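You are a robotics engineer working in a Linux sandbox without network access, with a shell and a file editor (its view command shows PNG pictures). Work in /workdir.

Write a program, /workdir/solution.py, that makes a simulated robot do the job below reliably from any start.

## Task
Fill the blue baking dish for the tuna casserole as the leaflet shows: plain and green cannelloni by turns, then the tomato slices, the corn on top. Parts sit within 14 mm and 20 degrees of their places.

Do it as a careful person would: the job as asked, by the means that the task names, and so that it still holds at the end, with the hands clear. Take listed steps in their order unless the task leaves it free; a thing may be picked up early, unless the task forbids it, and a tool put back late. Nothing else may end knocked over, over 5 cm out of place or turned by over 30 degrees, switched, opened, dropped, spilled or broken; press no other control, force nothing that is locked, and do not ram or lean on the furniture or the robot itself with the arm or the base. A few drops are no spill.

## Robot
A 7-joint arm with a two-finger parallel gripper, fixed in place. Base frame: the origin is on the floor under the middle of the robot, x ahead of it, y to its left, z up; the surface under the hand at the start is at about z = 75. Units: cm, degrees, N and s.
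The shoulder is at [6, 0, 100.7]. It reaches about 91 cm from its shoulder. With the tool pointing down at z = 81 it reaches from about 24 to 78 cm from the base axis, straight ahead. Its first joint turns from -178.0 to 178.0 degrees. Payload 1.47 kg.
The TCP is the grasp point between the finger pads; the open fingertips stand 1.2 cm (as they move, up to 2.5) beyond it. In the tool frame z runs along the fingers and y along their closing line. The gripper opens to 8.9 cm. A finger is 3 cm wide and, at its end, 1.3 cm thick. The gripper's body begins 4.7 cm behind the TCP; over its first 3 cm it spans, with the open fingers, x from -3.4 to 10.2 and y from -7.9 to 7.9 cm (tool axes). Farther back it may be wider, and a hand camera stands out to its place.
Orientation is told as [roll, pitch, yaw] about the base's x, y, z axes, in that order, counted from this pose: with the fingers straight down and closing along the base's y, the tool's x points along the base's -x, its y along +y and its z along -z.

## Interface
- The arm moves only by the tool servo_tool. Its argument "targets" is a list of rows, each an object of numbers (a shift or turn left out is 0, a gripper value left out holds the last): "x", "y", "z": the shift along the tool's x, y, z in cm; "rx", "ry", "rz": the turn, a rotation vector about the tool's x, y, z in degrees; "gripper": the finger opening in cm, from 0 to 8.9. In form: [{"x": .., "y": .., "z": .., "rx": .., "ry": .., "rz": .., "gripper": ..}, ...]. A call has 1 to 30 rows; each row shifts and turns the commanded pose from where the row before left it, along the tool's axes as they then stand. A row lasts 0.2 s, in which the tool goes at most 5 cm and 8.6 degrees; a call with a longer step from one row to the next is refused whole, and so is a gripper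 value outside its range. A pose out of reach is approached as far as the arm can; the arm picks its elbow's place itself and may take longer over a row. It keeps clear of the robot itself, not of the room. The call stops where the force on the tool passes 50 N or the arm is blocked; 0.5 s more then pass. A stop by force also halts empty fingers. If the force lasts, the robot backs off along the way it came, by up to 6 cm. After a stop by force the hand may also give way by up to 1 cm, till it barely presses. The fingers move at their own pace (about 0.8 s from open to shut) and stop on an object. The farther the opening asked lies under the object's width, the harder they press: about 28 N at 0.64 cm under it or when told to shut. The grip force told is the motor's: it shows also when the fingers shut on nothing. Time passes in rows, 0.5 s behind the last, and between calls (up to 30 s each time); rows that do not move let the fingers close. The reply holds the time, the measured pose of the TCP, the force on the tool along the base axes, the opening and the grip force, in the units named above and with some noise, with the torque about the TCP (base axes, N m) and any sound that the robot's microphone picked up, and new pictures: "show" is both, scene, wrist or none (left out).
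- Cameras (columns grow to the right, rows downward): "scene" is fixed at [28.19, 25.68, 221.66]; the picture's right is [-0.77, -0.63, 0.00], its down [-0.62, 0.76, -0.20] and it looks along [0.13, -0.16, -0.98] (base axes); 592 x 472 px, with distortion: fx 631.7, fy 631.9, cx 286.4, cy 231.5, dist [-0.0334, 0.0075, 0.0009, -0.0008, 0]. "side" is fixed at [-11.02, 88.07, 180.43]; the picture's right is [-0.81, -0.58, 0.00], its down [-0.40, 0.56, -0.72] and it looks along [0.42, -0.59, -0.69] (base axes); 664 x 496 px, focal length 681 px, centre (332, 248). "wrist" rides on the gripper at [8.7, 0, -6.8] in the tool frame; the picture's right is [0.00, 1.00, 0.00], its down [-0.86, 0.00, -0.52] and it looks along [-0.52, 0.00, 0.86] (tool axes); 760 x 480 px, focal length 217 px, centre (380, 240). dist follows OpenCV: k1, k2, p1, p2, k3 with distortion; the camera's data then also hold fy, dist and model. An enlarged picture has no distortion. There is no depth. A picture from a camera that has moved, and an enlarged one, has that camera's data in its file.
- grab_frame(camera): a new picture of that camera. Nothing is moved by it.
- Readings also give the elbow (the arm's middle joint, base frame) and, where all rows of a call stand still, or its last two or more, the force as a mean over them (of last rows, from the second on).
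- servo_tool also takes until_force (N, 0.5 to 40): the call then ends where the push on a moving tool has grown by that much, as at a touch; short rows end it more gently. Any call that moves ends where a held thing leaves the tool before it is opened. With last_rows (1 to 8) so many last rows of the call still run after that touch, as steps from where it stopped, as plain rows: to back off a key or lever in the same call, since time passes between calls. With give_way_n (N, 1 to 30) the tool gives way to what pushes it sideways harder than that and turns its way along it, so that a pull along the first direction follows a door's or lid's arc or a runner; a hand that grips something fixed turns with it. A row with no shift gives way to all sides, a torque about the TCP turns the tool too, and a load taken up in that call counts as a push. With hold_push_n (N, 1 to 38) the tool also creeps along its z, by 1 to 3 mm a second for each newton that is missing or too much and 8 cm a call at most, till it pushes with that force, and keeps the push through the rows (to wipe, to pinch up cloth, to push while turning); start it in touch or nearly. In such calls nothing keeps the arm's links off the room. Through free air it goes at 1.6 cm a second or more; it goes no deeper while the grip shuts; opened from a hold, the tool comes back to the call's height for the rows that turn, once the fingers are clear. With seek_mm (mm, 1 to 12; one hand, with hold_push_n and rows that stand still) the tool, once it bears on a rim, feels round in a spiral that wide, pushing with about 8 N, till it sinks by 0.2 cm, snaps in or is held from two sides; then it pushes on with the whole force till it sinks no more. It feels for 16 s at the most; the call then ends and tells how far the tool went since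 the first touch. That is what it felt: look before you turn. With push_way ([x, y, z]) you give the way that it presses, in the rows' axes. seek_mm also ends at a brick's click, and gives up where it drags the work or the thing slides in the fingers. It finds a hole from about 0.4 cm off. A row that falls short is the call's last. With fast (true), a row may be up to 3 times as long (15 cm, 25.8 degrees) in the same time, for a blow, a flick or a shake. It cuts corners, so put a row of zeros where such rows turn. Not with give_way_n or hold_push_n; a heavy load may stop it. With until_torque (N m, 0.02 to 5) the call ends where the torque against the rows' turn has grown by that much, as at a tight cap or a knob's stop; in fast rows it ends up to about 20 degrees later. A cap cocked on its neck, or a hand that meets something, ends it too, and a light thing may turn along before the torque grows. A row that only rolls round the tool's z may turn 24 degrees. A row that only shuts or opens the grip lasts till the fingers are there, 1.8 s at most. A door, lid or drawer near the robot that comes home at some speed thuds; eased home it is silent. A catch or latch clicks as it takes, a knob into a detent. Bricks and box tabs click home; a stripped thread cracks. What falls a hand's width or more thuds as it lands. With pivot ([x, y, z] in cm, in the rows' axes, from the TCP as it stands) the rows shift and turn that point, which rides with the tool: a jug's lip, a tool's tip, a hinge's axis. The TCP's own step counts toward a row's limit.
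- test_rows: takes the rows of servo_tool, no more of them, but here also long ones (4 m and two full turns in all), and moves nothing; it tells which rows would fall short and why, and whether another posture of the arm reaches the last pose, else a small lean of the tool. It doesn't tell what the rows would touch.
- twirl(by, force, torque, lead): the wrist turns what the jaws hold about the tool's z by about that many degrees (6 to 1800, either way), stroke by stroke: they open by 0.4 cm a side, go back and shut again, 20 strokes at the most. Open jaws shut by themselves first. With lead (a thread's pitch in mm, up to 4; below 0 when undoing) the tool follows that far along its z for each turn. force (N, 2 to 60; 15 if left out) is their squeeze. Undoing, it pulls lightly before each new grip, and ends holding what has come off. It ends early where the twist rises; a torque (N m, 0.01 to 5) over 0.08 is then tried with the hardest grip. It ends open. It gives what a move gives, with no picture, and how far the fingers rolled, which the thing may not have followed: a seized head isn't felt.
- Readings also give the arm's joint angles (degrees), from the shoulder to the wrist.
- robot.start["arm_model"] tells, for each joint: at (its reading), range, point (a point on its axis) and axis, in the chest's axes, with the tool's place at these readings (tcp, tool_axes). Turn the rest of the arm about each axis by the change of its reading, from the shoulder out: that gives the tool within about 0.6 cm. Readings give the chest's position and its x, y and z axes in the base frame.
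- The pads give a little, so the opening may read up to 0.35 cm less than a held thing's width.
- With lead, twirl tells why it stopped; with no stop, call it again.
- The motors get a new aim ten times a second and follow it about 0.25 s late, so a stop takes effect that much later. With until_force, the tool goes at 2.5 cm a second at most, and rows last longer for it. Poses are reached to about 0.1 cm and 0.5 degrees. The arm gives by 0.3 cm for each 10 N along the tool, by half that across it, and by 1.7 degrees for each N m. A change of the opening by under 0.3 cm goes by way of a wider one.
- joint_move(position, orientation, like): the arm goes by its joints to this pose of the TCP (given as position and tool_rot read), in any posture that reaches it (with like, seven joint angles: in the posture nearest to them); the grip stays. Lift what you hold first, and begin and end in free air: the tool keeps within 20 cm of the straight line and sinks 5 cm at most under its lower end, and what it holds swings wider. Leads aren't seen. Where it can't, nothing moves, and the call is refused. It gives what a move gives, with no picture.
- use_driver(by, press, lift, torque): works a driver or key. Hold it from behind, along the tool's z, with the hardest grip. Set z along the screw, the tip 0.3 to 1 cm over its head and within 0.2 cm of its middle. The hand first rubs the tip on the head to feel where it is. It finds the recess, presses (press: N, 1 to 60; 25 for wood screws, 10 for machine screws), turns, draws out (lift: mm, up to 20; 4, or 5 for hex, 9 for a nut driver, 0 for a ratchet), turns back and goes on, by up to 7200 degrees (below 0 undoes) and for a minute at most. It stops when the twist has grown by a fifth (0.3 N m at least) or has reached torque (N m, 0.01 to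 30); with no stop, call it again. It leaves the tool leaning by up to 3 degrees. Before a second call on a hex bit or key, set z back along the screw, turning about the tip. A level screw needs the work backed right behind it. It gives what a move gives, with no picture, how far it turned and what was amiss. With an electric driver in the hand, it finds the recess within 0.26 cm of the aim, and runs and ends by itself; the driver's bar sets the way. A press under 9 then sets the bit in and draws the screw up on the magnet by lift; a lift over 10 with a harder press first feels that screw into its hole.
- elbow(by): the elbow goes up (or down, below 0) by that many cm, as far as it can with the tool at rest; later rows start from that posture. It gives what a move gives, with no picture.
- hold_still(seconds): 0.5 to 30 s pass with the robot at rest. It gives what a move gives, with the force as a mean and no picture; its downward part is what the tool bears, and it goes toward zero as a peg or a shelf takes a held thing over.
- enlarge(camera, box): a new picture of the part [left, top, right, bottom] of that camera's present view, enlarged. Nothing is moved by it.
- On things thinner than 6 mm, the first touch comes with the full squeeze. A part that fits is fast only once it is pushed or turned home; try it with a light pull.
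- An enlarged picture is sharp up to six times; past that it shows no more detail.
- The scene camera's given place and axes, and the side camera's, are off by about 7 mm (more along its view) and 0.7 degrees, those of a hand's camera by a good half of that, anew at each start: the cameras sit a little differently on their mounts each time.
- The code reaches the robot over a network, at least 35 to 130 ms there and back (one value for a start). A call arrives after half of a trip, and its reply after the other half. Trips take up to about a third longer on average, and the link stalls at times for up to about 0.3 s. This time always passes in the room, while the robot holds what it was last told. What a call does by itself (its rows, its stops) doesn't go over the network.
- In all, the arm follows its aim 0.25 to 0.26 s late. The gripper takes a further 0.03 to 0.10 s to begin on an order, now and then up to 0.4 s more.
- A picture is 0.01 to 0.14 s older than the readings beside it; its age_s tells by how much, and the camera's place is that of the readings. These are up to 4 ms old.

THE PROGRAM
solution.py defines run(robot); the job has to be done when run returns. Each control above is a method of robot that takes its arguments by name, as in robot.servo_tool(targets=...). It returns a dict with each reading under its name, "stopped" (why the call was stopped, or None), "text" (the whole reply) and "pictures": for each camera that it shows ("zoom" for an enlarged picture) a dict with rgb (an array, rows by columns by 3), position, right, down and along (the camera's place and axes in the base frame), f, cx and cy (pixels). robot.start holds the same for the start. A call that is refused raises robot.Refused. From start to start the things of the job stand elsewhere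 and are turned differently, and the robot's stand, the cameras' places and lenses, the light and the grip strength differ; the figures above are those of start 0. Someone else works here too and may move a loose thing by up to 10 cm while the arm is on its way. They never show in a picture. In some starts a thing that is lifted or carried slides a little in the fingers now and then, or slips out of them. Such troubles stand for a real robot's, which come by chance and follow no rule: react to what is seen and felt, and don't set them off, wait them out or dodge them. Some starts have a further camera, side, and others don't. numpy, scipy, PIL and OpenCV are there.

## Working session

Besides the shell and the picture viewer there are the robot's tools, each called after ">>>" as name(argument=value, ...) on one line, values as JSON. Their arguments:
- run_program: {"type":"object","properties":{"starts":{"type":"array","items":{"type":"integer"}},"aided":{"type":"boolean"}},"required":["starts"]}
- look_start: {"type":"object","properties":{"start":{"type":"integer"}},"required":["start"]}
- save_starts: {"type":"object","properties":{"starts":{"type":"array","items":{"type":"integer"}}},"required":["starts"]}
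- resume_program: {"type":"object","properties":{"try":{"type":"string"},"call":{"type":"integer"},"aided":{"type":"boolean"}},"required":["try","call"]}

Start 0 reads:
clock: 0.0
position: [39.92, -23.43, 105.55]
tool_rot: [0.0, 0.0, 0.0]
ft_force: [0.0, 0.4, 0.7]
wrist_torque: [0.02, 0.0, -0.02]
opening: 8.88
grasp_force: 0.1
joint angles: [-40.1, -13.1, 4.8, 116.1, 1.1, 76.9, 144.3]
elbow: [4.9, 1.53, 130.45]
chest position: [0.02, -0.0, 100.7]
chest axes: [[1.0, 0.0004, 0.0], [-0.0004, 1.0, 0.0], [0.0, 0.0, 1.0]]
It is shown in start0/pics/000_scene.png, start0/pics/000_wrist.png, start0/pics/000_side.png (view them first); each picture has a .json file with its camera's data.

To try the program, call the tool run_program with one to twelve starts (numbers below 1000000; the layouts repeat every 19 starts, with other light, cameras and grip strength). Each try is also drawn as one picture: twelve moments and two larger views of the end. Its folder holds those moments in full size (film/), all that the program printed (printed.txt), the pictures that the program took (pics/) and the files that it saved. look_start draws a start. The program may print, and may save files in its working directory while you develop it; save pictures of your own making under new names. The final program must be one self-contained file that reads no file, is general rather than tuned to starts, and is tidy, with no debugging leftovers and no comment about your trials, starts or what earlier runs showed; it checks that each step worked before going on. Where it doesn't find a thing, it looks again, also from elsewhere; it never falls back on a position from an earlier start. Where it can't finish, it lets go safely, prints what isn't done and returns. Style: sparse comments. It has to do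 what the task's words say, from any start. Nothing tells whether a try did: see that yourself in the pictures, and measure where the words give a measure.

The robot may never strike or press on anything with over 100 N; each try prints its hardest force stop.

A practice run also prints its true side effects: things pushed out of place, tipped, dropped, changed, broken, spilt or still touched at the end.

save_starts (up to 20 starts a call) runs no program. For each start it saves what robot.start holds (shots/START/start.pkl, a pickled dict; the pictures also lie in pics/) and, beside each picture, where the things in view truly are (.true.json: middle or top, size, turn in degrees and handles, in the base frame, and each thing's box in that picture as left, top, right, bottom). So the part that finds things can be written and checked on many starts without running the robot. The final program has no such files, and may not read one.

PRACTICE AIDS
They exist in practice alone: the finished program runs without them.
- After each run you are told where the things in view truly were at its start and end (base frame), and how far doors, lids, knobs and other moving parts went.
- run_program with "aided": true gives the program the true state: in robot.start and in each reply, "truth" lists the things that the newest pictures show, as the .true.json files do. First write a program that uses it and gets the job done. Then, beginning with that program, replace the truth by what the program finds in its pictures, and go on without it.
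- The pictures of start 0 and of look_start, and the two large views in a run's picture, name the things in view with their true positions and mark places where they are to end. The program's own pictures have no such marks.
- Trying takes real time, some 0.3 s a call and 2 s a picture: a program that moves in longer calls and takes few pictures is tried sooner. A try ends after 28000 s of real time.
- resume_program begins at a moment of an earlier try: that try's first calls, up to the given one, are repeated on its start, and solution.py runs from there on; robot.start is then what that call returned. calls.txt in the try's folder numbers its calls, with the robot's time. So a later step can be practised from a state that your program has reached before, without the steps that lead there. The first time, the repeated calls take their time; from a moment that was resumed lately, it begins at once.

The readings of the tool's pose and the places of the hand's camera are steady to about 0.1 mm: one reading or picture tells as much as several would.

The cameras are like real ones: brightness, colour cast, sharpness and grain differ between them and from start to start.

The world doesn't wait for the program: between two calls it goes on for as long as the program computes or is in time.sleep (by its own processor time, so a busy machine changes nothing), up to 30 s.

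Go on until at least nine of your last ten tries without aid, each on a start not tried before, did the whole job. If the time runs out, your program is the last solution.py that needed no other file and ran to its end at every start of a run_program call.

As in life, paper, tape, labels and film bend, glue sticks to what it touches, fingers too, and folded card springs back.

```bash
cd /workdir; ls -laR . | head -50; cat start0/pics/*.json; nproc; free -g; python3 -c "import cv2, scipy, numpy; print(cv2.__version__, scipy.__version__, numpy.__version__)"; pip list 2>/dev/null
```

```text
.:
total 16
drwxr-xr-x  4 agent agent 4096 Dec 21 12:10 .
drwxr-xr-x 22 root  root  4096 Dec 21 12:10 ..
drwxr-xr-x  2 agent agent 4096 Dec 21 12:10 pics
drwxr-xr-x  3 agent agent 4096 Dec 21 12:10 start0

./pics:
total 8
drwxr-xr-x 2 agent agent 4096 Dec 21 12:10 .
drwxr-xr-x 4 agent agent 4096 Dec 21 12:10 ..

./start0:
total 12
drwxr-xr-x 3 agent agent 4096 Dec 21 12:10 .
drwxr-xr-x 4 agent agent 4096 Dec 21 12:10 ..
drwxr-xr-x 2 agent agent 4096 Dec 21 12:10 pics

./start0/pics:
total 1368
drwxr-xr-x 2 agent agent   4096 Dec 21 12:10 .
drwxr-xr-x 3 agent agent   4096 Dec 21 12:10 ..
-rw-r--r-- 1 agent agent    276 Jan  1  1970 000_scene.json
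-rw-r--r-- 1 agent agent 392538 Jan  1  1970 000_scene.png
-rw-r--r-- 1 agent agent    198 Jan  1  1970 000_side.json
-rw-r--r-- 1 agent agent 487730 Jan  1  1970 000_side.png
-rw-r--r-- 1 agent agent    194 Jan  1  1970 000_wrist.json
-rw-r--r-- 1 agent agent 491905 Jan  1  1970 000_wrist.png
{"position": [28.19, 25.68, 221.66], "right": [-0.7727, -0.6348, 0.0], "down": [-0.6214, 0.7564, -0.2044], "along": [0.1298, -0.1579, -0.9789], "f": 631.7, "cx": 286.4, "cy": 231.5, "fy": 631.9, "dist": [-0.0334, 0.0075, 0.0009, -0.0008, 0], "model": "radial", "age_s": 0.063}{"position": [-11.02, 88.07, 180.43], "right": [-0.8136, -0.5814, 0.0], "down": [-0.4037, 0.5649, -0.7196], "along": [0.4184, -0.5855, -0.6943], "f": 681.4, "cx": 332.0, "cy": 248.0, "age_s": 0.085}{"position": [31.34, -23.38, 112.27], "right": [-0.0011, 1.0, 0.0007], "down": [0.8555, 0.0006, 0.5179], "along": [0.5179, 0.0012, -0.8555], "f": 217.2, "cx": 380.0, "cy": 240.0, "age_s": 0.029}2
               total        used        free      shared  buff/cache   available
Mem:               3           0           3           0           0           3
Swap:              0           0           0
4.12.0 1.16.1 2.3.5
```

View /workdir/start0/pics/000_scene.png

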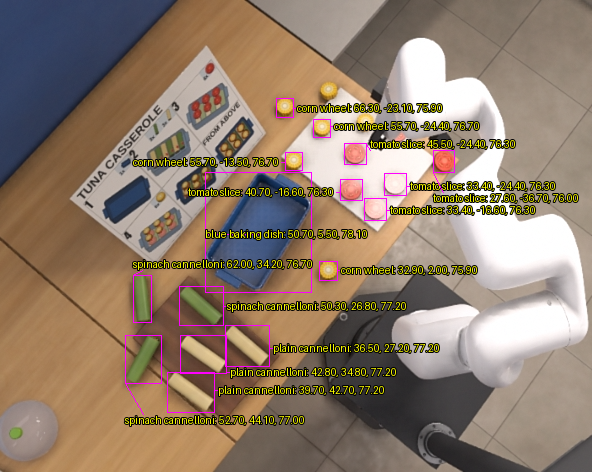

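View /workdir/start0/pics/000_wrist.png

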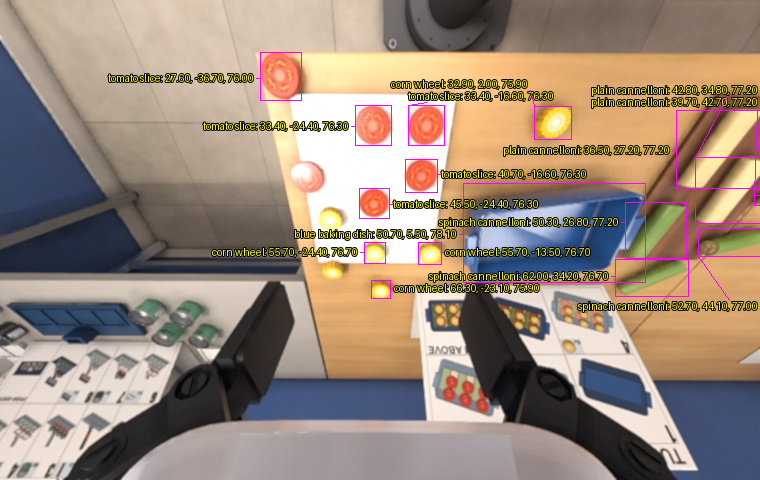

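View /workdir/start0/pics/000_side.png

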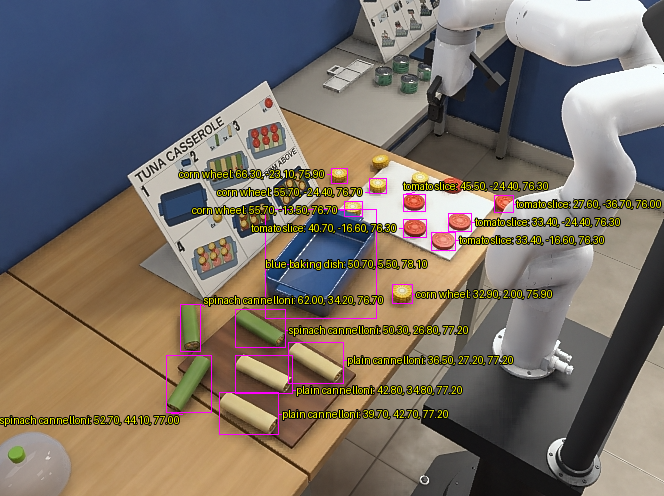

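>>> save_starts(starts=[0,1,2,3,4,5,6,7,8,9,10,11,12,13,14,15,16,17,18])

```text
shots/0: start.pkl, pics/000_scene.true.json, pics/000_wrist.true.json, pics/000_side.true.json
shots/1: start.pkl, pics/000_scene.true.json, pics/000_wrist.true.json, pics/000_side.true.json
shots/2: start.pkl, pics/000_scene.true.json, pics/000_wrist.true.json, pics/000_side.true.json
shots/3: start.pkl, pics/000_scene.true.json, pics/000_wrist.true.json, pics/000_side.true.json
shots/4: start.pkl, pics/000_scene.true.json, pics/000_wrist.true.json, pics/000_side.true.json
shots/5: start.pkl, pics/000_scene.true.json, pics/000_wrist.true.json, pics/000_side.true.json
shots/6: start.pkl, pics/000_scene.true.json, pics/000_wrist.true.json, pics/000_side.true.json
shots/7: start.pkl, pics/000_scene.true.json, pics/000_wrist.true.json, pics/000_side.true.json
shots/8: start.pkl, pics/000_scene.true.json, pics/000_wrist.true.json, pics/000_side.true.json
shots/9: start.pkl, pics/000_scene.true.json, pics/000_wrist.true.json, pics/000_side.true.json
shots/10: start.pkl, pics/000_scene.true.json, pics/000_wrist.true.json, pics/000_side.true.json
shots/11: start.pkl, pics/000_scene.true.json, pics/000_wrist.true.json, pics/000_side.true.json
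shots/12: start.pkl, pics/000_scene.true.json, pics/000_wrist.true.json, pics/000_side.true.json
shots/13: start.pkl, pics/000_scene.true.json, pics/000_wrist.true.json, pics/000_side.true.json
shots/14: start.pkl, pics/000_scene.true.json, pics/000_wrist.true.json, pics/000_side.true.json
shots/15: start.pkl, pics/000_scene.true.json, pics/000_wrist.true.json, pics/000_side.true.json
shots/16: start.pkl, pics/000_scene.true.json, pics/000_wrist.true.json, pics/000_side.true.json
shots/17: start.pkl, pics/000_scene.true.json, pics/000_wrist.true.json, pics/000_side.true.json
shots/18: start.pkl, pics/000_scene.true.json, pics/000_wrist.true.json, pics/000_side.true.json
```

>>> look_start(start=1)

```text
clock: 0.0
position: [44.7, 14.56, 100.66]
tool_rot: [0.0, 0.0, 0.0]
ft_force: [0.6, -0.9, 0.3]
wrist_torque: [0.05, 0.02, 0.02]
opening: 8.88
grasp_force: 0.0
joint angles: [96.2, -32.2, -62.5, 121.6, -29.1, 76.4, -134.8]
elbow: [12.13, -13.02, 126.78]
chest position: [0.01, 0.01, 100.69]
chest axes: [[1.0, 0.0, 0.0], [0.0, 1.0, 0.0], [0.0, 0.0, 1.0]]
pictures: runs/002_start1/pics/000_scene.png, runs/002_start1/pics/000_wrist.png, runs/002_start1/pics/000_side.png
```

```bash
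cd /workdir; ls -R shots/0 runs; cat shots/0/pics/000_scene.true.json; echo; python3 -c "
import pickle
d=pickle.load(open('shots/0/start.pkl','rb'))
for k,v in d.items():
    if k=='pictures':
        for c,p in v.items(): print(c,{a:(b if a!='rgb' else b.shape) for a,b in p.items()})
    else: print(k,v)
"
```

```text
runs:
002_start1

runs/002_start1:
pics

runs/002_start1/pics:
000_scene.json
000_scene.png
000_side.json
000_side.png
000_wrist.json
000_wrist.png

shots/0:
pics
start.pkl

shots/0/pics:
000_scene.json
000_scene.png
000_scene.true.json
000_side.json
000_side.png
000_side.true.json
000_wrist.json
000_wrist.png
000_wrist.true.json
{"time_s": 0.0, "things": [{"name": "blue baking dish", "centre": [50.7, 5.5, 78.1], "size": [28.0, 14.8, 6.2], "yaw": -82.0, "tilt": 0, "foot_top_z": [75.0, 81.2], "box": [205, 172, 311, 292]}, {"name": "plain cannelloni", "centre": [39.7, 42.7, 77.2], "size": [3.1, 10.5, 2.4], "yaw": 94.0, "tilt": 0, "foot_top_z": [76.0, 78.4], "box": [167, 372, 214, 412]}, {"name": "spinach cannelloni", "centre": [52.7, 44.1, 77.0], "size": [3.1, 10.5, 2.4], "yaw": -170.0, "tilt": 9, "foot_top_z": [75.0, 79.0], "box": [125, 335, 161, 383]}, {"name": "plain cannelloni", "centre": [42.8, 34.8, 77.2], "size": [3.1, 10.5, 2.4], "yaw": -85.0, "tilt": 0, "foot_top_z": [76.0, 78.4], "box": [180, 335, 226, 373]}, {"name": "spinach cannelloni", "centre": [62.0, 34.2, 76.7], "size": [3.1, 10.5, 2.4], "yaw": 49.0, "tilt": 7, "foot_top_z": [74.9, 78.5], "box": [133, 275, 151, 322]}, {"name": "plain cannelloni", "centre": [36.5, 27.2, 77.2], "size": [3.1, 10.5, 2.4], "yaw": -91.0, "tilt": 0, "foot_top_z": [76.0, 78.4], "box": [225, 325, 269, 366]}, {"name": "spinach cannelloni", "centre": [50.3, 26.8, 77.2], "size": [3.1, 10.5, 2.4], "yaw": -91.0, "tilt":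 0, "foot_top_z": [76.0, 78.4], "box": [179, 286, 223, 325]}, {"name": "tomato slice", "centre": [33.4, -16.6, 76.3], "size": [5.2, 5.2, 1.0], "yaw": 145.0, "tilt": 0, "foot_top_z": [75.8, 76.8], "box": [364, 198, 386, 220]}, {"name": "corn wheel", "centre": [66.3, -23.1, 75.9], "size": [4.2, 4.2, 1.8], "yaw": 21.0, "tilt": 0, "foot_top_z": [75.0, 76.8], "box": [276, 98, 293, 117]}, {"name": "tomato slice", "centre": [40.7, -16.6, 76.3], "size": [5.2, 5.2, 1.0], "yaw": 124.0, "tilt": 0, "foot_top_z": [75.8, 76.8], "box": [340, 179, 362, 200]}, {"name": "corn wheel", "centre": [55.7, -13.5, 76.7], "size": [4.2, 4.2, 1.8], "yaw": -178.0, "tilt": 0, "foot_top_z": [75.8, 77.6], "box": [285, 152, 302, 170]}, {"name": "tomato slice", "centre": [33.4, -24.4, 76.3], "size": [5.2, 5.2, 1.0], "yaw": 144.0, "tilt": 0, "foot_top_z": [75.8, 76.8], "box": [384, 173, 406, 195]}, {"name": "corn wheel", "centre": [32.9, 2.0, 75.9], "size": [4.2, 4.2, 1.8], "yaw": 115.0, "tilt": 0, "foot_top_z": [75.0, 76.8], "box": [319, 261, 337, 280]}, {"name": "tomato slice", "centre": [45.5, -24.4, 76.3], "size": [5.2, 5.2, 1.0], "yaw": 84.0, "tilt": 0, "foot_top_z": [75.8, 76.8], "box": [344, 143, 366, 164]}, {"name": "corn wheel", "centre": [55.7, -24.4, 76.7], "size": [4.2, 4.2, 1.8], "yaw": 106.0, "tilt": 0, "foot_top_z": [75.8, 77.6], "box": [313, 119, 330, 137]}, {"name": "tomato slice", "centre": [27.6, -36.7, 76.0], "size": [5.2, 5.2, 1.0], "yaw": 162.0, "tilt": 10, "foot_top_z": [74.8, 77.1], "box": [433, 150, 454, 172]}]}
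stopped None
text clock: 0.0
position: [39.92, -23.43, 105.55]
tool_rot: [0.0, 0.0, 0.0]
ft_force: [0.0, 0.4, 0.7]
wrist_torque: [0.02, 0.0, -0.02]
opening: 8.88
grasp_force: 0.1
joint angles: [-40.1, -13.1, 4.8, 116.1, 1.1, 76.9, 144.3]
elbow: [4.9, 1.53, 130.45]
chest position: [0.02, -0.0, 100.7]
chest axes: [[1.0, 0.0004, 0.0], [-0.0004, 1.0, 0.0], [0.0, 0.0, 1.0]]
clock 0.0
position [39.92, -23.43, 105.55]
tool_rot [0.0, 0.0, 0.0]
ft_force [0.0, 0.4, 0.7]
wrist_torque [0.02, 0.0, -0.02]
opening 8.88
grasp_force 0.1
joint angles [-40.1, -13.1, 4.8, 116.1, 1.1, 76.9, 144.3]
elbow [4.9, 1.53, 130.45]
chest position [0.02, -0.0, 100.7]
chest axes [[1.0, 0.0004, 0.0], [-0.0004, 1.0, 0.0], [0.0, 0.0, 1.0]]
scene {'position': array([ 28.19,  25.68, 221.66]), 'right': array([-0.7727, -0.6348,  0.    ]), 'down': array([-0.6214,  0.7564, -0.2044]), 'along': array([ 0.1298, -0.1579, -0.9789]), 'f': 631.7, 'cx': 286.4, 'cy': 231.5, 'fy': 631.9, 'dist': array([-0.0334,  0.0075,  0.0009, -0.0008,  0.    ]), 'model': 'radial', 'age_s': 0.063, 'rgb': (472, 592, 3)}
wrist {'position': array([ 31.34, -23.38, 112.27]), 'right': array([-1.1e-03,  1.0e+00,  7.0e-04]), 'down': array([8.555e-01, 6.000e-04, 5.179e-01]), 'along': array([ 0.5179,  0.0012, -0.8555]), 'f': 217.2, 'cx': 380.0, 'cy': 240.0, 'age_s': 0.029, 'rgb': (480, 760, 3)}
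side {'position': array([-11.02,  88.07, 180.43]), 'right': array([-0.8136, -0.5814,  0.    ]), 'down': array([-0.4037,  0.5649, -0.7196]), 'along': array([ 0.4184, -0.5855, -0.6943]), 'f': 681.4, 'cx': 332.0, 'cy': 248.0, 'age_s': 0.085, 'rgb': (496, 664, 3)}
arm_model {'at': [-40.05, -13.09, 4.78, 116.12, 1.11, 76.92, 144.33], 'range': [[-175.0, 175.0], [-116.0, 118.0], [-175.0, 175.0], [-3.0, 181.0], [-175.0, 175.0], [-95.0, 178.0], [-175.0, 175.0]], 'point': [[6.0, 0.0, 0.0], [6.0, 0.0, 0.0], [0.92, 4.27, 28.54], [5.1, 1.33, 29.72], [33.72, -19.02, 29.52], [33.72, -19.02, 29.52], [39.9, -23.45, 19.82]], 'axis': [[0.0, 0.0, 1.0], [0.6435, 0.7654, 0.0], [-0.1734, 0.1457, 0.974], [0.5792, 0.815, -0.0189], [0.7915, -0.5677, -0.2262], [0.5829, 0.8126, 0.0001], [0.0001, 0.0, -1.0]], 'slides': [False, False, False, False, False, False, False], 'tcp': [39.9, -23.45, 4.84], 'tool_axes': [[-1.0, -0.0003, -0.0001], [-0.0003, 1.0, 0.0], [0.0001, 0.0, -1.0]]}
```

View /workdir/runs/002_start1/pics/000_side.png

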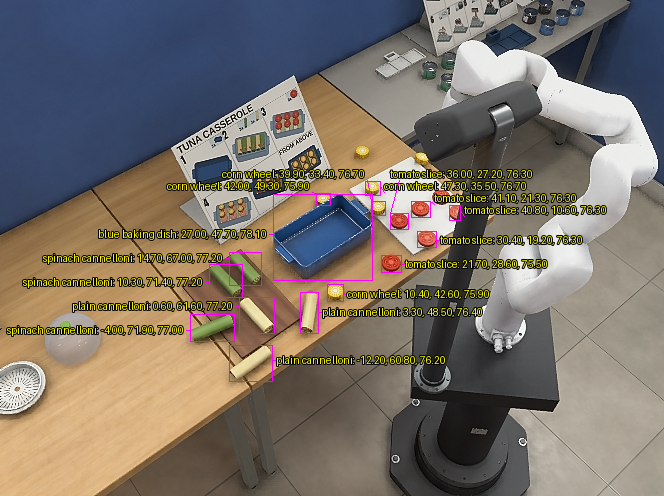

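View /workdir/runs/002_start1/pics/000_scene.png

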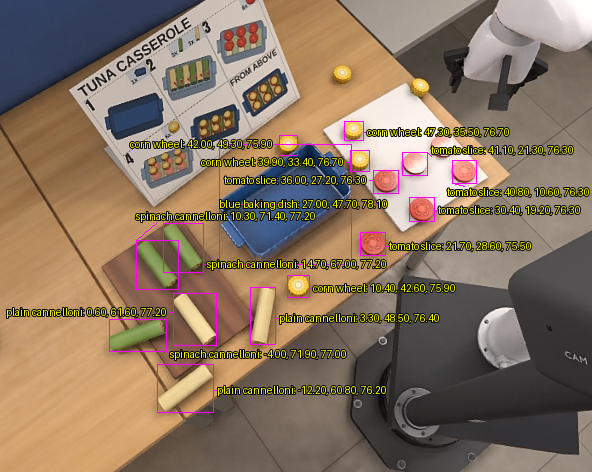

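```bash
cd /workdir; mkdir -p dev view; cat > dev/sheet.py <<'E'
import pickle,sys,cv2,numpy as np
def load(s): return pickle.load(open(f'/workdir/shots/{s}/start.pkl','rb'))
if __name__=='__main__':
    cam=sys.argv[1]; ss=[int(a) for a in sys.argv[3:]]
    ims=[]
    for s in ss:
        p=load(s)['pictures']
        im=p[cam]['rgb'][...,::-1].copy() if cam in p else np.zeros((480,600,3),np.uint8)
        im=cv2.resize(im,(640,int(640*im.shape[0]/im.shape[1])))
        im=cv2.copyMakeBorder(im,0,max(0,520-im.shape[0]),0,0,0)[:520]
        cv2.putText(im,str(s),(5,25),0,1,(0,255,255),2); ims.append(im)
    while len(ims)%3: ims.append(ims[0]*0)
    cv2.imwrite(sys.argv[2],np.vstack([np.hstack(ims[i:i+3]) for i in range(0,len(ims),3)]))
E
python3 dev/sheet.py scene view/a.png 0 1 2 3 4 5 6 7 8; python3 dev/sheet.py scene view/b.png 9 10 11 12 13 14 15 16 17
python3 - <<'E'
import sys,json; sys.path.insert(0,'dev')
from sheet import load
import numpy as np
for s in range(19):
    d=load(s)
    th={}
    for c in ['scene','wrist','side']:
        for t in json.load(open(f'shots/{s}/pics/000_{c}.true.json'))['things']:
            th[(t['name'],tuple(t['centre']))]=t
    from collections import Counter
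    dish=[t for t in th.values() if 'dish' in t['name']]
    print(s,d['position'],d['tool_rot'],dict(Counter(k[0] for k in th)),[(t['centre'],t['size'],t['yaw']) for t in dish])
    print('   ',{c:(np.round(p['position']).tolist(),p['rgb'].shape[:2],p['f']) for c,p in d['pictures'].items()})
E
```

```text
0 [39.92, -23.43, 105.55] [0.0, 0.0, 0.0] {'blue baking dish': 1, 'plain cannelloni': 3, 'spinach cannelloni': 3, 'tomato slice': 5, 'corn wheel': 4} [([50.7, 5.5, 78.1], [28.0, 14.8, 6.2], -82.0)]
    {'scene': ([28.0, 26.0, 222.0], (472, 592), 631.7), 'wrist': ([31.0, -23.0, 112.0], (480, 760), 217.2), 'side': ([-11.0, 88.0, 180.0], (496, 664), 681.4)}
1 [44.7, 14.56, 100.66] [0.0, 0.0, 0.0] {'blue baking dish': 1, 'plain cannelloni': 3, 'spinach cannelloni': 3, 'tomato slice': 5, 'corn wheel': 4} [([27.0, 47.7, 78.1], [28.0, 14.8, 6.2], -45.0)]
    {'scene': ([-18.0, 39.0, 181.0], (472, 592), 540.0), 'wrist': ([36.0, 15.0, 107.0], (480, 760), 217.2), 'side': ([-88.0, 34.0, 224.0], (496, 664), 681.4)}
2 [37.88, 9.84, 109.81] [0.0, 0.0, 0.0] {'blue baking dish': 1, 'plain cannelloni': 3, 'spinach cannelloni': 3, 'tomato slice': 5, 'corn wheel': 4} [([48.5, -14.8, 78.1], [28.0, 14.8, 6.2], -89.0)]
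    {'scene': ([56.0, -52.0, 185.0], (472, 592), 426.0), 'wrist': ([29.0, 10.0, 117.0], (480, 760), 217.2), 'side': ([-0.0, -90.0, 142.0], (496, 664), 566.2)}
3 [26.04, -30.44, 105.55] [0.0, 0.0, 0.0] {'blue baking dish': 1, 'plain cannelloni': 3, 'spinach cannelloni': 3, 'tomato slice': 5, 'corn wheel': 4} [([46.0, -0.4, 78.1], [28.0, 14.8, 6.2], -9.0)]
    {'scene': ([19.0, 17.0, 182.0], (472, 592), 531.7), 'wrist': ([18.0, -30.0, 112.0], (480, 760), 217.2), 'side': ([13.0, 74.0, 140.0], (496, 664), 567.1)}
4 [44.81, 11.56, 100.81] [0.0, 0.0, 0.0] {'blue baking dish': 1, 'plain cannelloni': 3, 'spinach cannelloni': 3, 'tomato slice': 5, 'corn wheel': 4} [([44.7, 30.0, 78.1], [28.0, 14.8, 6.2], -45.0)]
    {'scene': ([51.0, 35.0, 187.0], (472, 592), 542.0), 'wrist': ([36.0, 12.0, 108.0], (480, 760), 217.2), 'side': ([-32.0, 35.0, 146.0], (496, 664), 488.2)}
5 [30.35, -22.1, 101.18] [0.0, 0.0, 0.0] {'blue baking dish': 1, 'plain cannelloni': 3, 'spinach cannelloni': 3, 'tomato slice': 5, 'corn wheel': 4} [([47.4, -16.0, 78.1], [28.0, 14.8, 6.2], -89.0)]
    {'scene': ([3.0, -13.0, 218.0], (472, 592), 631.7), 'wrist': ([22.0, -22.0, 108.0], (480, 760), 217.2), 'side': ([-17.0, 105.0, 199.0], (496, 664), 681.4)}
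6 [46.18, 3.16, 100.32] [0.0, 0.0, 0.0] {'blue baking dish': 1, 'plain cannelloni': 3, 'spinach cannelloni': 3, 'tomato slice': 5, 'corn wheel': 4} [([34.1, 40.6, 78.1], [28.0, 14.8, 6.2], -45.0)]
    {'scene': ([-0.0, 35.0, 182.0], (472, 592), 512.1), 'wrist': ([37.0, 3.0, 107.0], (480, 760), 217.2), 'side': ([-52.0, 66.0, 189.0], (496, 664), 663.4)}
7 [43.2, -23.45, 102.28] [0.0, 0.0, 0.0] {'blue baking dish': 1, 'plain cannelloni': 3, 'spinach cannelloni': 3, 'tomato slice': 5, 'corn wheel': 4} [([42.5, 6.3, 78.1], [28.0, 14.8, 6.2], 180.0)]
    {'scene': ([57.0, 9.0, 186.0], (472, 592), 562.4), 'wrist': ([35.0, -23.0, 109.0], (480, 760), 217.2), 'side': ([10.0, 65.0, 155.0], (496, 664), 511.2)}
8 [36.71, 13.61, 107.79] [0.0, 0.0, 0.0] {'blue baking dish': 1, 'plain cannelloni': 3, 'spinach cannelloni': 3, 'tomato slice': 5, 'corn wheel': 4} [([47.8, -5.4, 78.1], [28.0, 14.8, 6.2], -90.0)]
    {'scene': ([54.0, -22.0, 185.0], (472, 592), 455.6), 'wrist': ([28.0, 14.0, 115.0], (480, 760), 217.2), 'side': ([-9.0, -135.0, 182.0], (496, 664), 681.4)}
9 [32.74, 15.84, 109.38] [0.0, 0.0, 0.0] {'blue baking dish': 1, 'plain cannelloni': 3, 'spinach cannelloni': 3, 'tomato slice': 5, 'corn wheel': 4} [([37.6, 37.1, 78.1], [28.0, 14.8, 6.2], -45.0)]
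    {'scene': ([45.0, 40.0, 189.0], (472, 592), 487.0), 'wrist': ([24.0, 16.0, 116.0], (480, 760), 217.2), 'side': ([-41.0, 62.0, 153.0], (496, 664), 559.8)}
10 [10.25, 47.38, 107.42] [0.0, 0.0, 0.0] {'blue baking dish': 1, 'plain cannelloni': 3, 'spinach cannelloni': 3, 'tomato slice': 5, 'corn wheel': 4} [([34.2, 41.5, 78.1], [28.0, 14.8, 6.2], -46.0)]
    {'scene': ([53.0, 35.0, 185.0], (472, 592), 497.6), 'wrist': ([2.0, 47.0, 114.0], (480, 760), 217.2), 'side': ([38.0, -48.0, 186.0], (496, 664), 665.2)}
11 [17.75, -35.33, 101.8] [0.0, 0.0, 0.1] {'blue baking dish': 1, 'plain cannelloni': 3, 'spinach cannelloni': 3, 'tomato slice': 5, 'corn wheel': 4} [([46.4, -16.4, 78.1], [28.0, 14.8, 6.2], -91.0)]
    {'scene': ([22.0, -5.0, 185.0], (472, 592), 565.8), 'wrist': ([9.0, -35.0, 108.0], (480, 760), 217.2), 'side': ([17.0, 62.0, 193.0], (496, 664), 681.4)}
12 [42.43, -20.35, 106.94] [0.0, 0.0, 0.0] {'blue baking dish': 1, 'plain cannelloni': 3, 'spinach cannelloni': 3, 'tomato slice': 5, 'corn wheel': 4} [([50.3, 29.0, 78.1], [28.0, 14.8, 6.2], -94.0)]
    {'scene': ([22.0, 13.0, 182.0], (472, 592), 541.1), 'wrist': ([34.0, -20.0, 114.0], (480, 760), 217.2), 'side': ([17.0, 94.0, 148.0], (496, 664), 488.1)}
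13 [44.93, 20.01, 106.17] [0.0, 0.0, 0.0] {'blue baking dish': 1, 'plain cannelloni': 3, 'spinach cannelloni': 3, 'tomato slice': 5, 'corn wheel': 4} [([32.6, 47.8, 78.1], [28.0, 14.8, 6.2], -43.0)]
    {'scene': ([29.0, 61.0, 184.0], (472, 592), 483.7), 'wrist': ([36.0, 20.0, 113.0], (480, 760), 217.2), 'side': ([-74.0, 75.0, 155.0], (496, 664), 681.4)}
14 [40.66, -22.06, 103.01] [0.0, 0.0, 0.0] {'blue baking dish': 1, 'plain cannelloni': 3, 'spinach cannelloni': 3, 'tomato slice': 5, 'corn wheel': 4} [([48.3, -5.0, 78.1], [28.0, 14.8, 6.2], -85.0)]
    {'scene': ([82.0, 2.0, 177.0], (472, 592), 552.4), 'wrist': ([32.0, -22.0, 110.0], (480, 760), 217.2), 'side': ([12.0, 39.0, 165.0], (496, 664), 500.4)}
15 [27.14, 28.19, 101.4] [0.0, 0.0, 0.0] {'blue baking dish': 1, 'plain cannelloni': 3, 'spinach cannelloni': 3, 'tomato slice': 5, 'corn wheel': 4} [([40.1, 43.4, 78.1], [28.0, 14.8, 6.2], -108.0)]
    {'scene': ([51.0, 27.0, 186.0], (472, 592), 458.2), 'wrist': ([19.0, 28.0, 108.0], (480, 760), 217.2), 'side': ([69.0, -23.0, 151.0], (496, 664), 488.1)}
16 [38.28, -14.7, 109.04] [0.0, 0.0, 0.0] {'blue baking dish': 1, 'plain cannelloni': 3, 'spinach cannelloni': 3, 'tomato slice': 5, 'corn wheel': 4} [([50.8, 1.0, 78.1], [28.0, 14.8, 6.2], -92.0)]
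    {'scene': ([78.0, 15.0, 214.0], (472, 592), 631.7), 'wrist': ([30.0, -15.0, 116.0], (480, 760), 217.2), 'side': ([2.0, 66.0, 141.0], (496, 664), 536.9)}
17 [43.92, -30.39, 102.65] [0.0, 0.0, 0.1] {'blue baking dish': 1, 'plain cannelloni': 3, 'spinach cannelloni': 3, 'tomato slice': 5, 'corn wheel': 4} [([46.3, -9.3, 78.1], [28.0, 14.8, 6.2], -88.0)]
    {'scene': ([66.0, -30.0, 218.0], (472, 592), 603.9), 'wrist': ([35.0, -31.0, 109.0], (480, 760), 217.2), 'side': ([20.0, 60.0, 142.0], (496, 664), 486.8)}
18 [19.05, 44.88, 109.82] [0.0, 0.0, 0.0] {'blue baking dish': 1, 'plain cannelloni': 3, 'spinach cannelloni': 3, 'tomato slice': 5, 'corn wheel': 4} [([41.7, 34.0, 78.1], [28.0, 14.8, 6.2], -46.0)]
    {'scene': ([42.0, -3.0, 182.0], (472, 592), 504.5), 'wrist': ([10.0, 45.0, 117.0], (480, 760), 217.2), 'side': ([-31.0, 31.0, 159.0], (496, 664), 597.4)}
```

View /workdir/view/a.png

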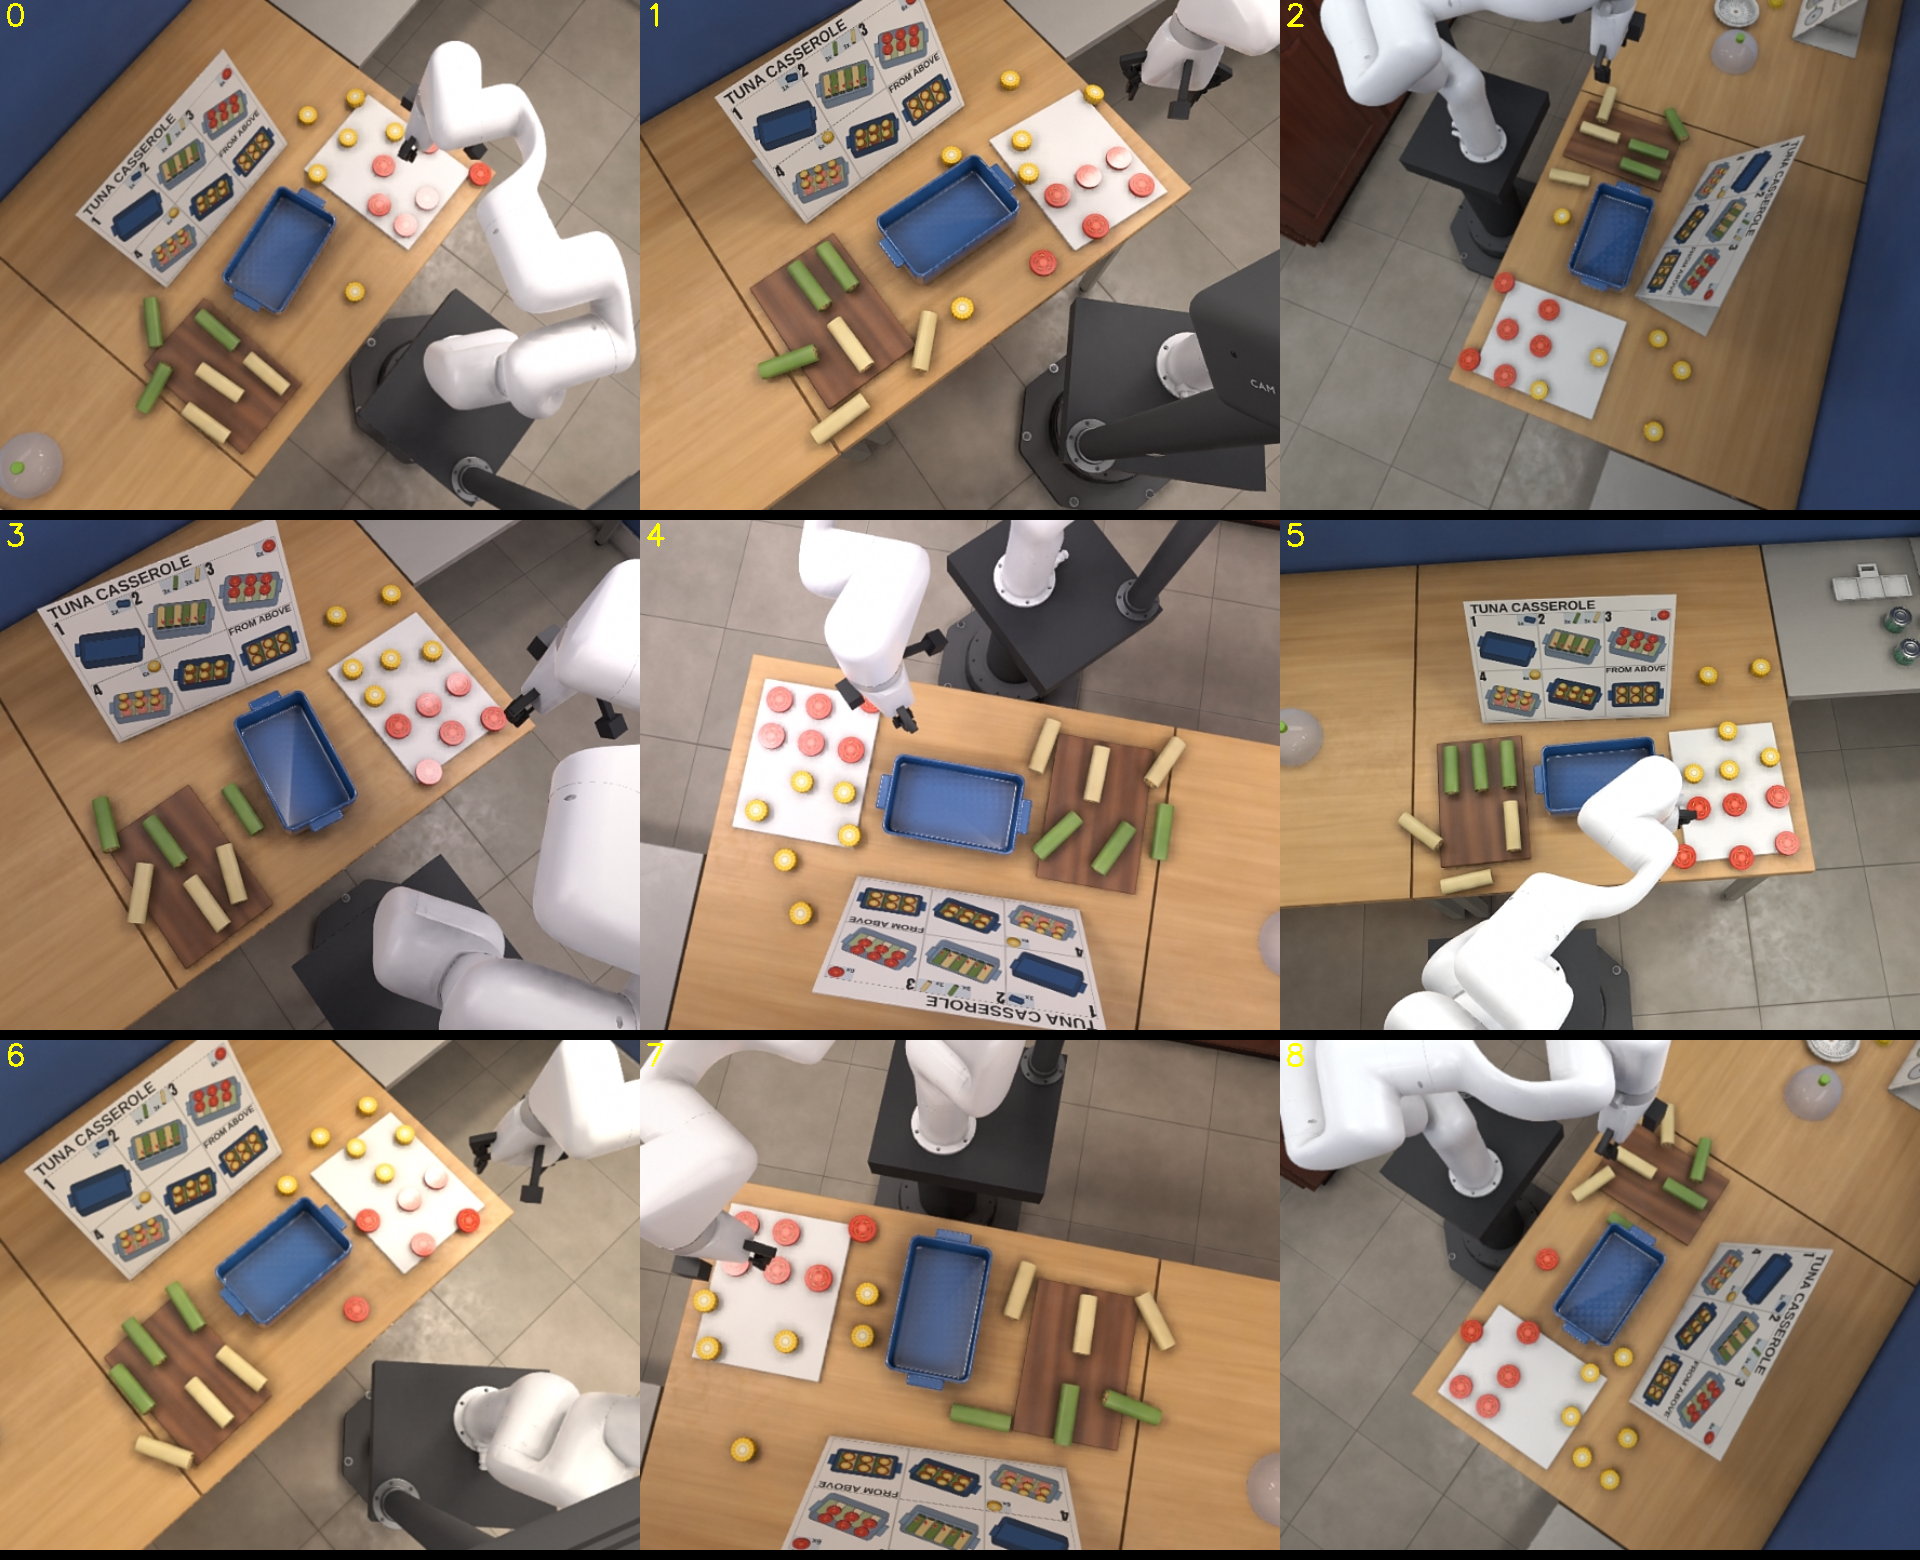

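View /workdir/view/b.png

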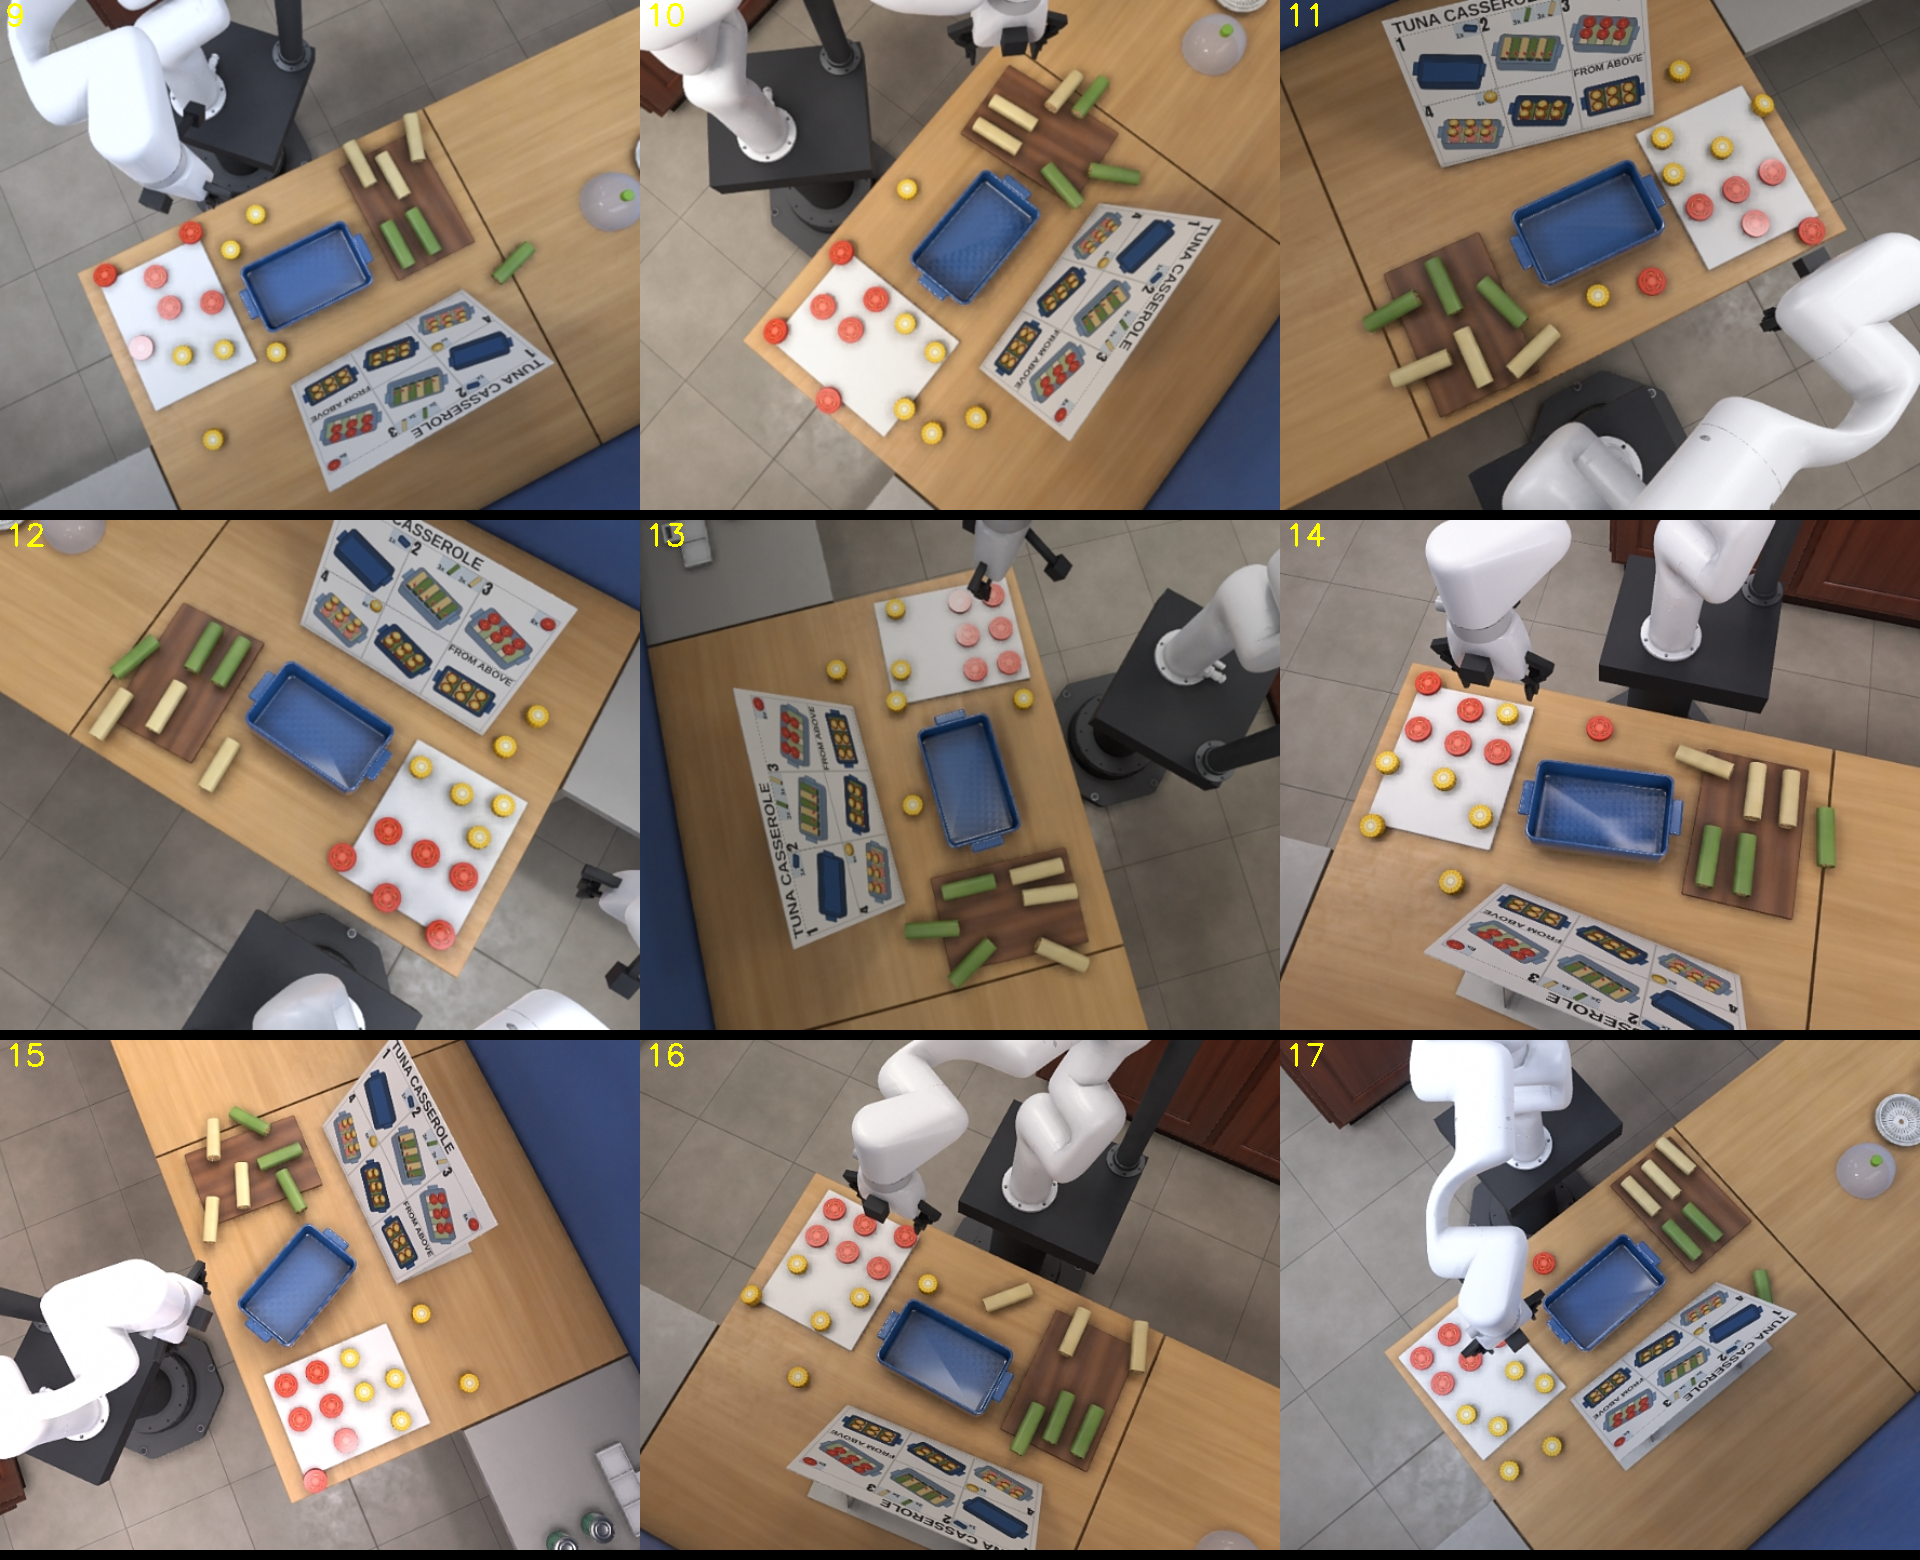

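```bash
cd /workdir; cat > solution.py <<'E'
def run(robot):
    print(robot.start.get('truth'))
    r=robot.enlarge(camera='scene', box=[165,65,375,195])
    print({k:v for k,v in r['pictures']['zoom'].items() if k!='rgb'}, r['pictures']['zoom']['rgb'].shape)
    robot.enlarge(camera='scene', box=[230,75,310,140])
    robot.enlarge(camera='scene', box=[290,70,370,135])
    robot.enlarge(camera='scene', box=[295,125,375,190])
    robot.enlarge(camera='scene', box=[180,125,305,195])
    r=robot.enlarge(camera='wrist', box=[280,140,480,300])
    print({k:v for k,v in r['pictures']['zoom'].items() if k!='rgb'}, r['pictures']['zoom']['rgb'].shape)
    print(r['text'])
    r=robot.enlarge(camera='wrist', box=[0,0,760,480])
    print({k:v for k,v in r['pictures']['zoom'].items() if k!='rgb'}, r['pictures']['zoom']['rgb'].shape)
    print(r.keys())
E
```

```text
(no output)
```

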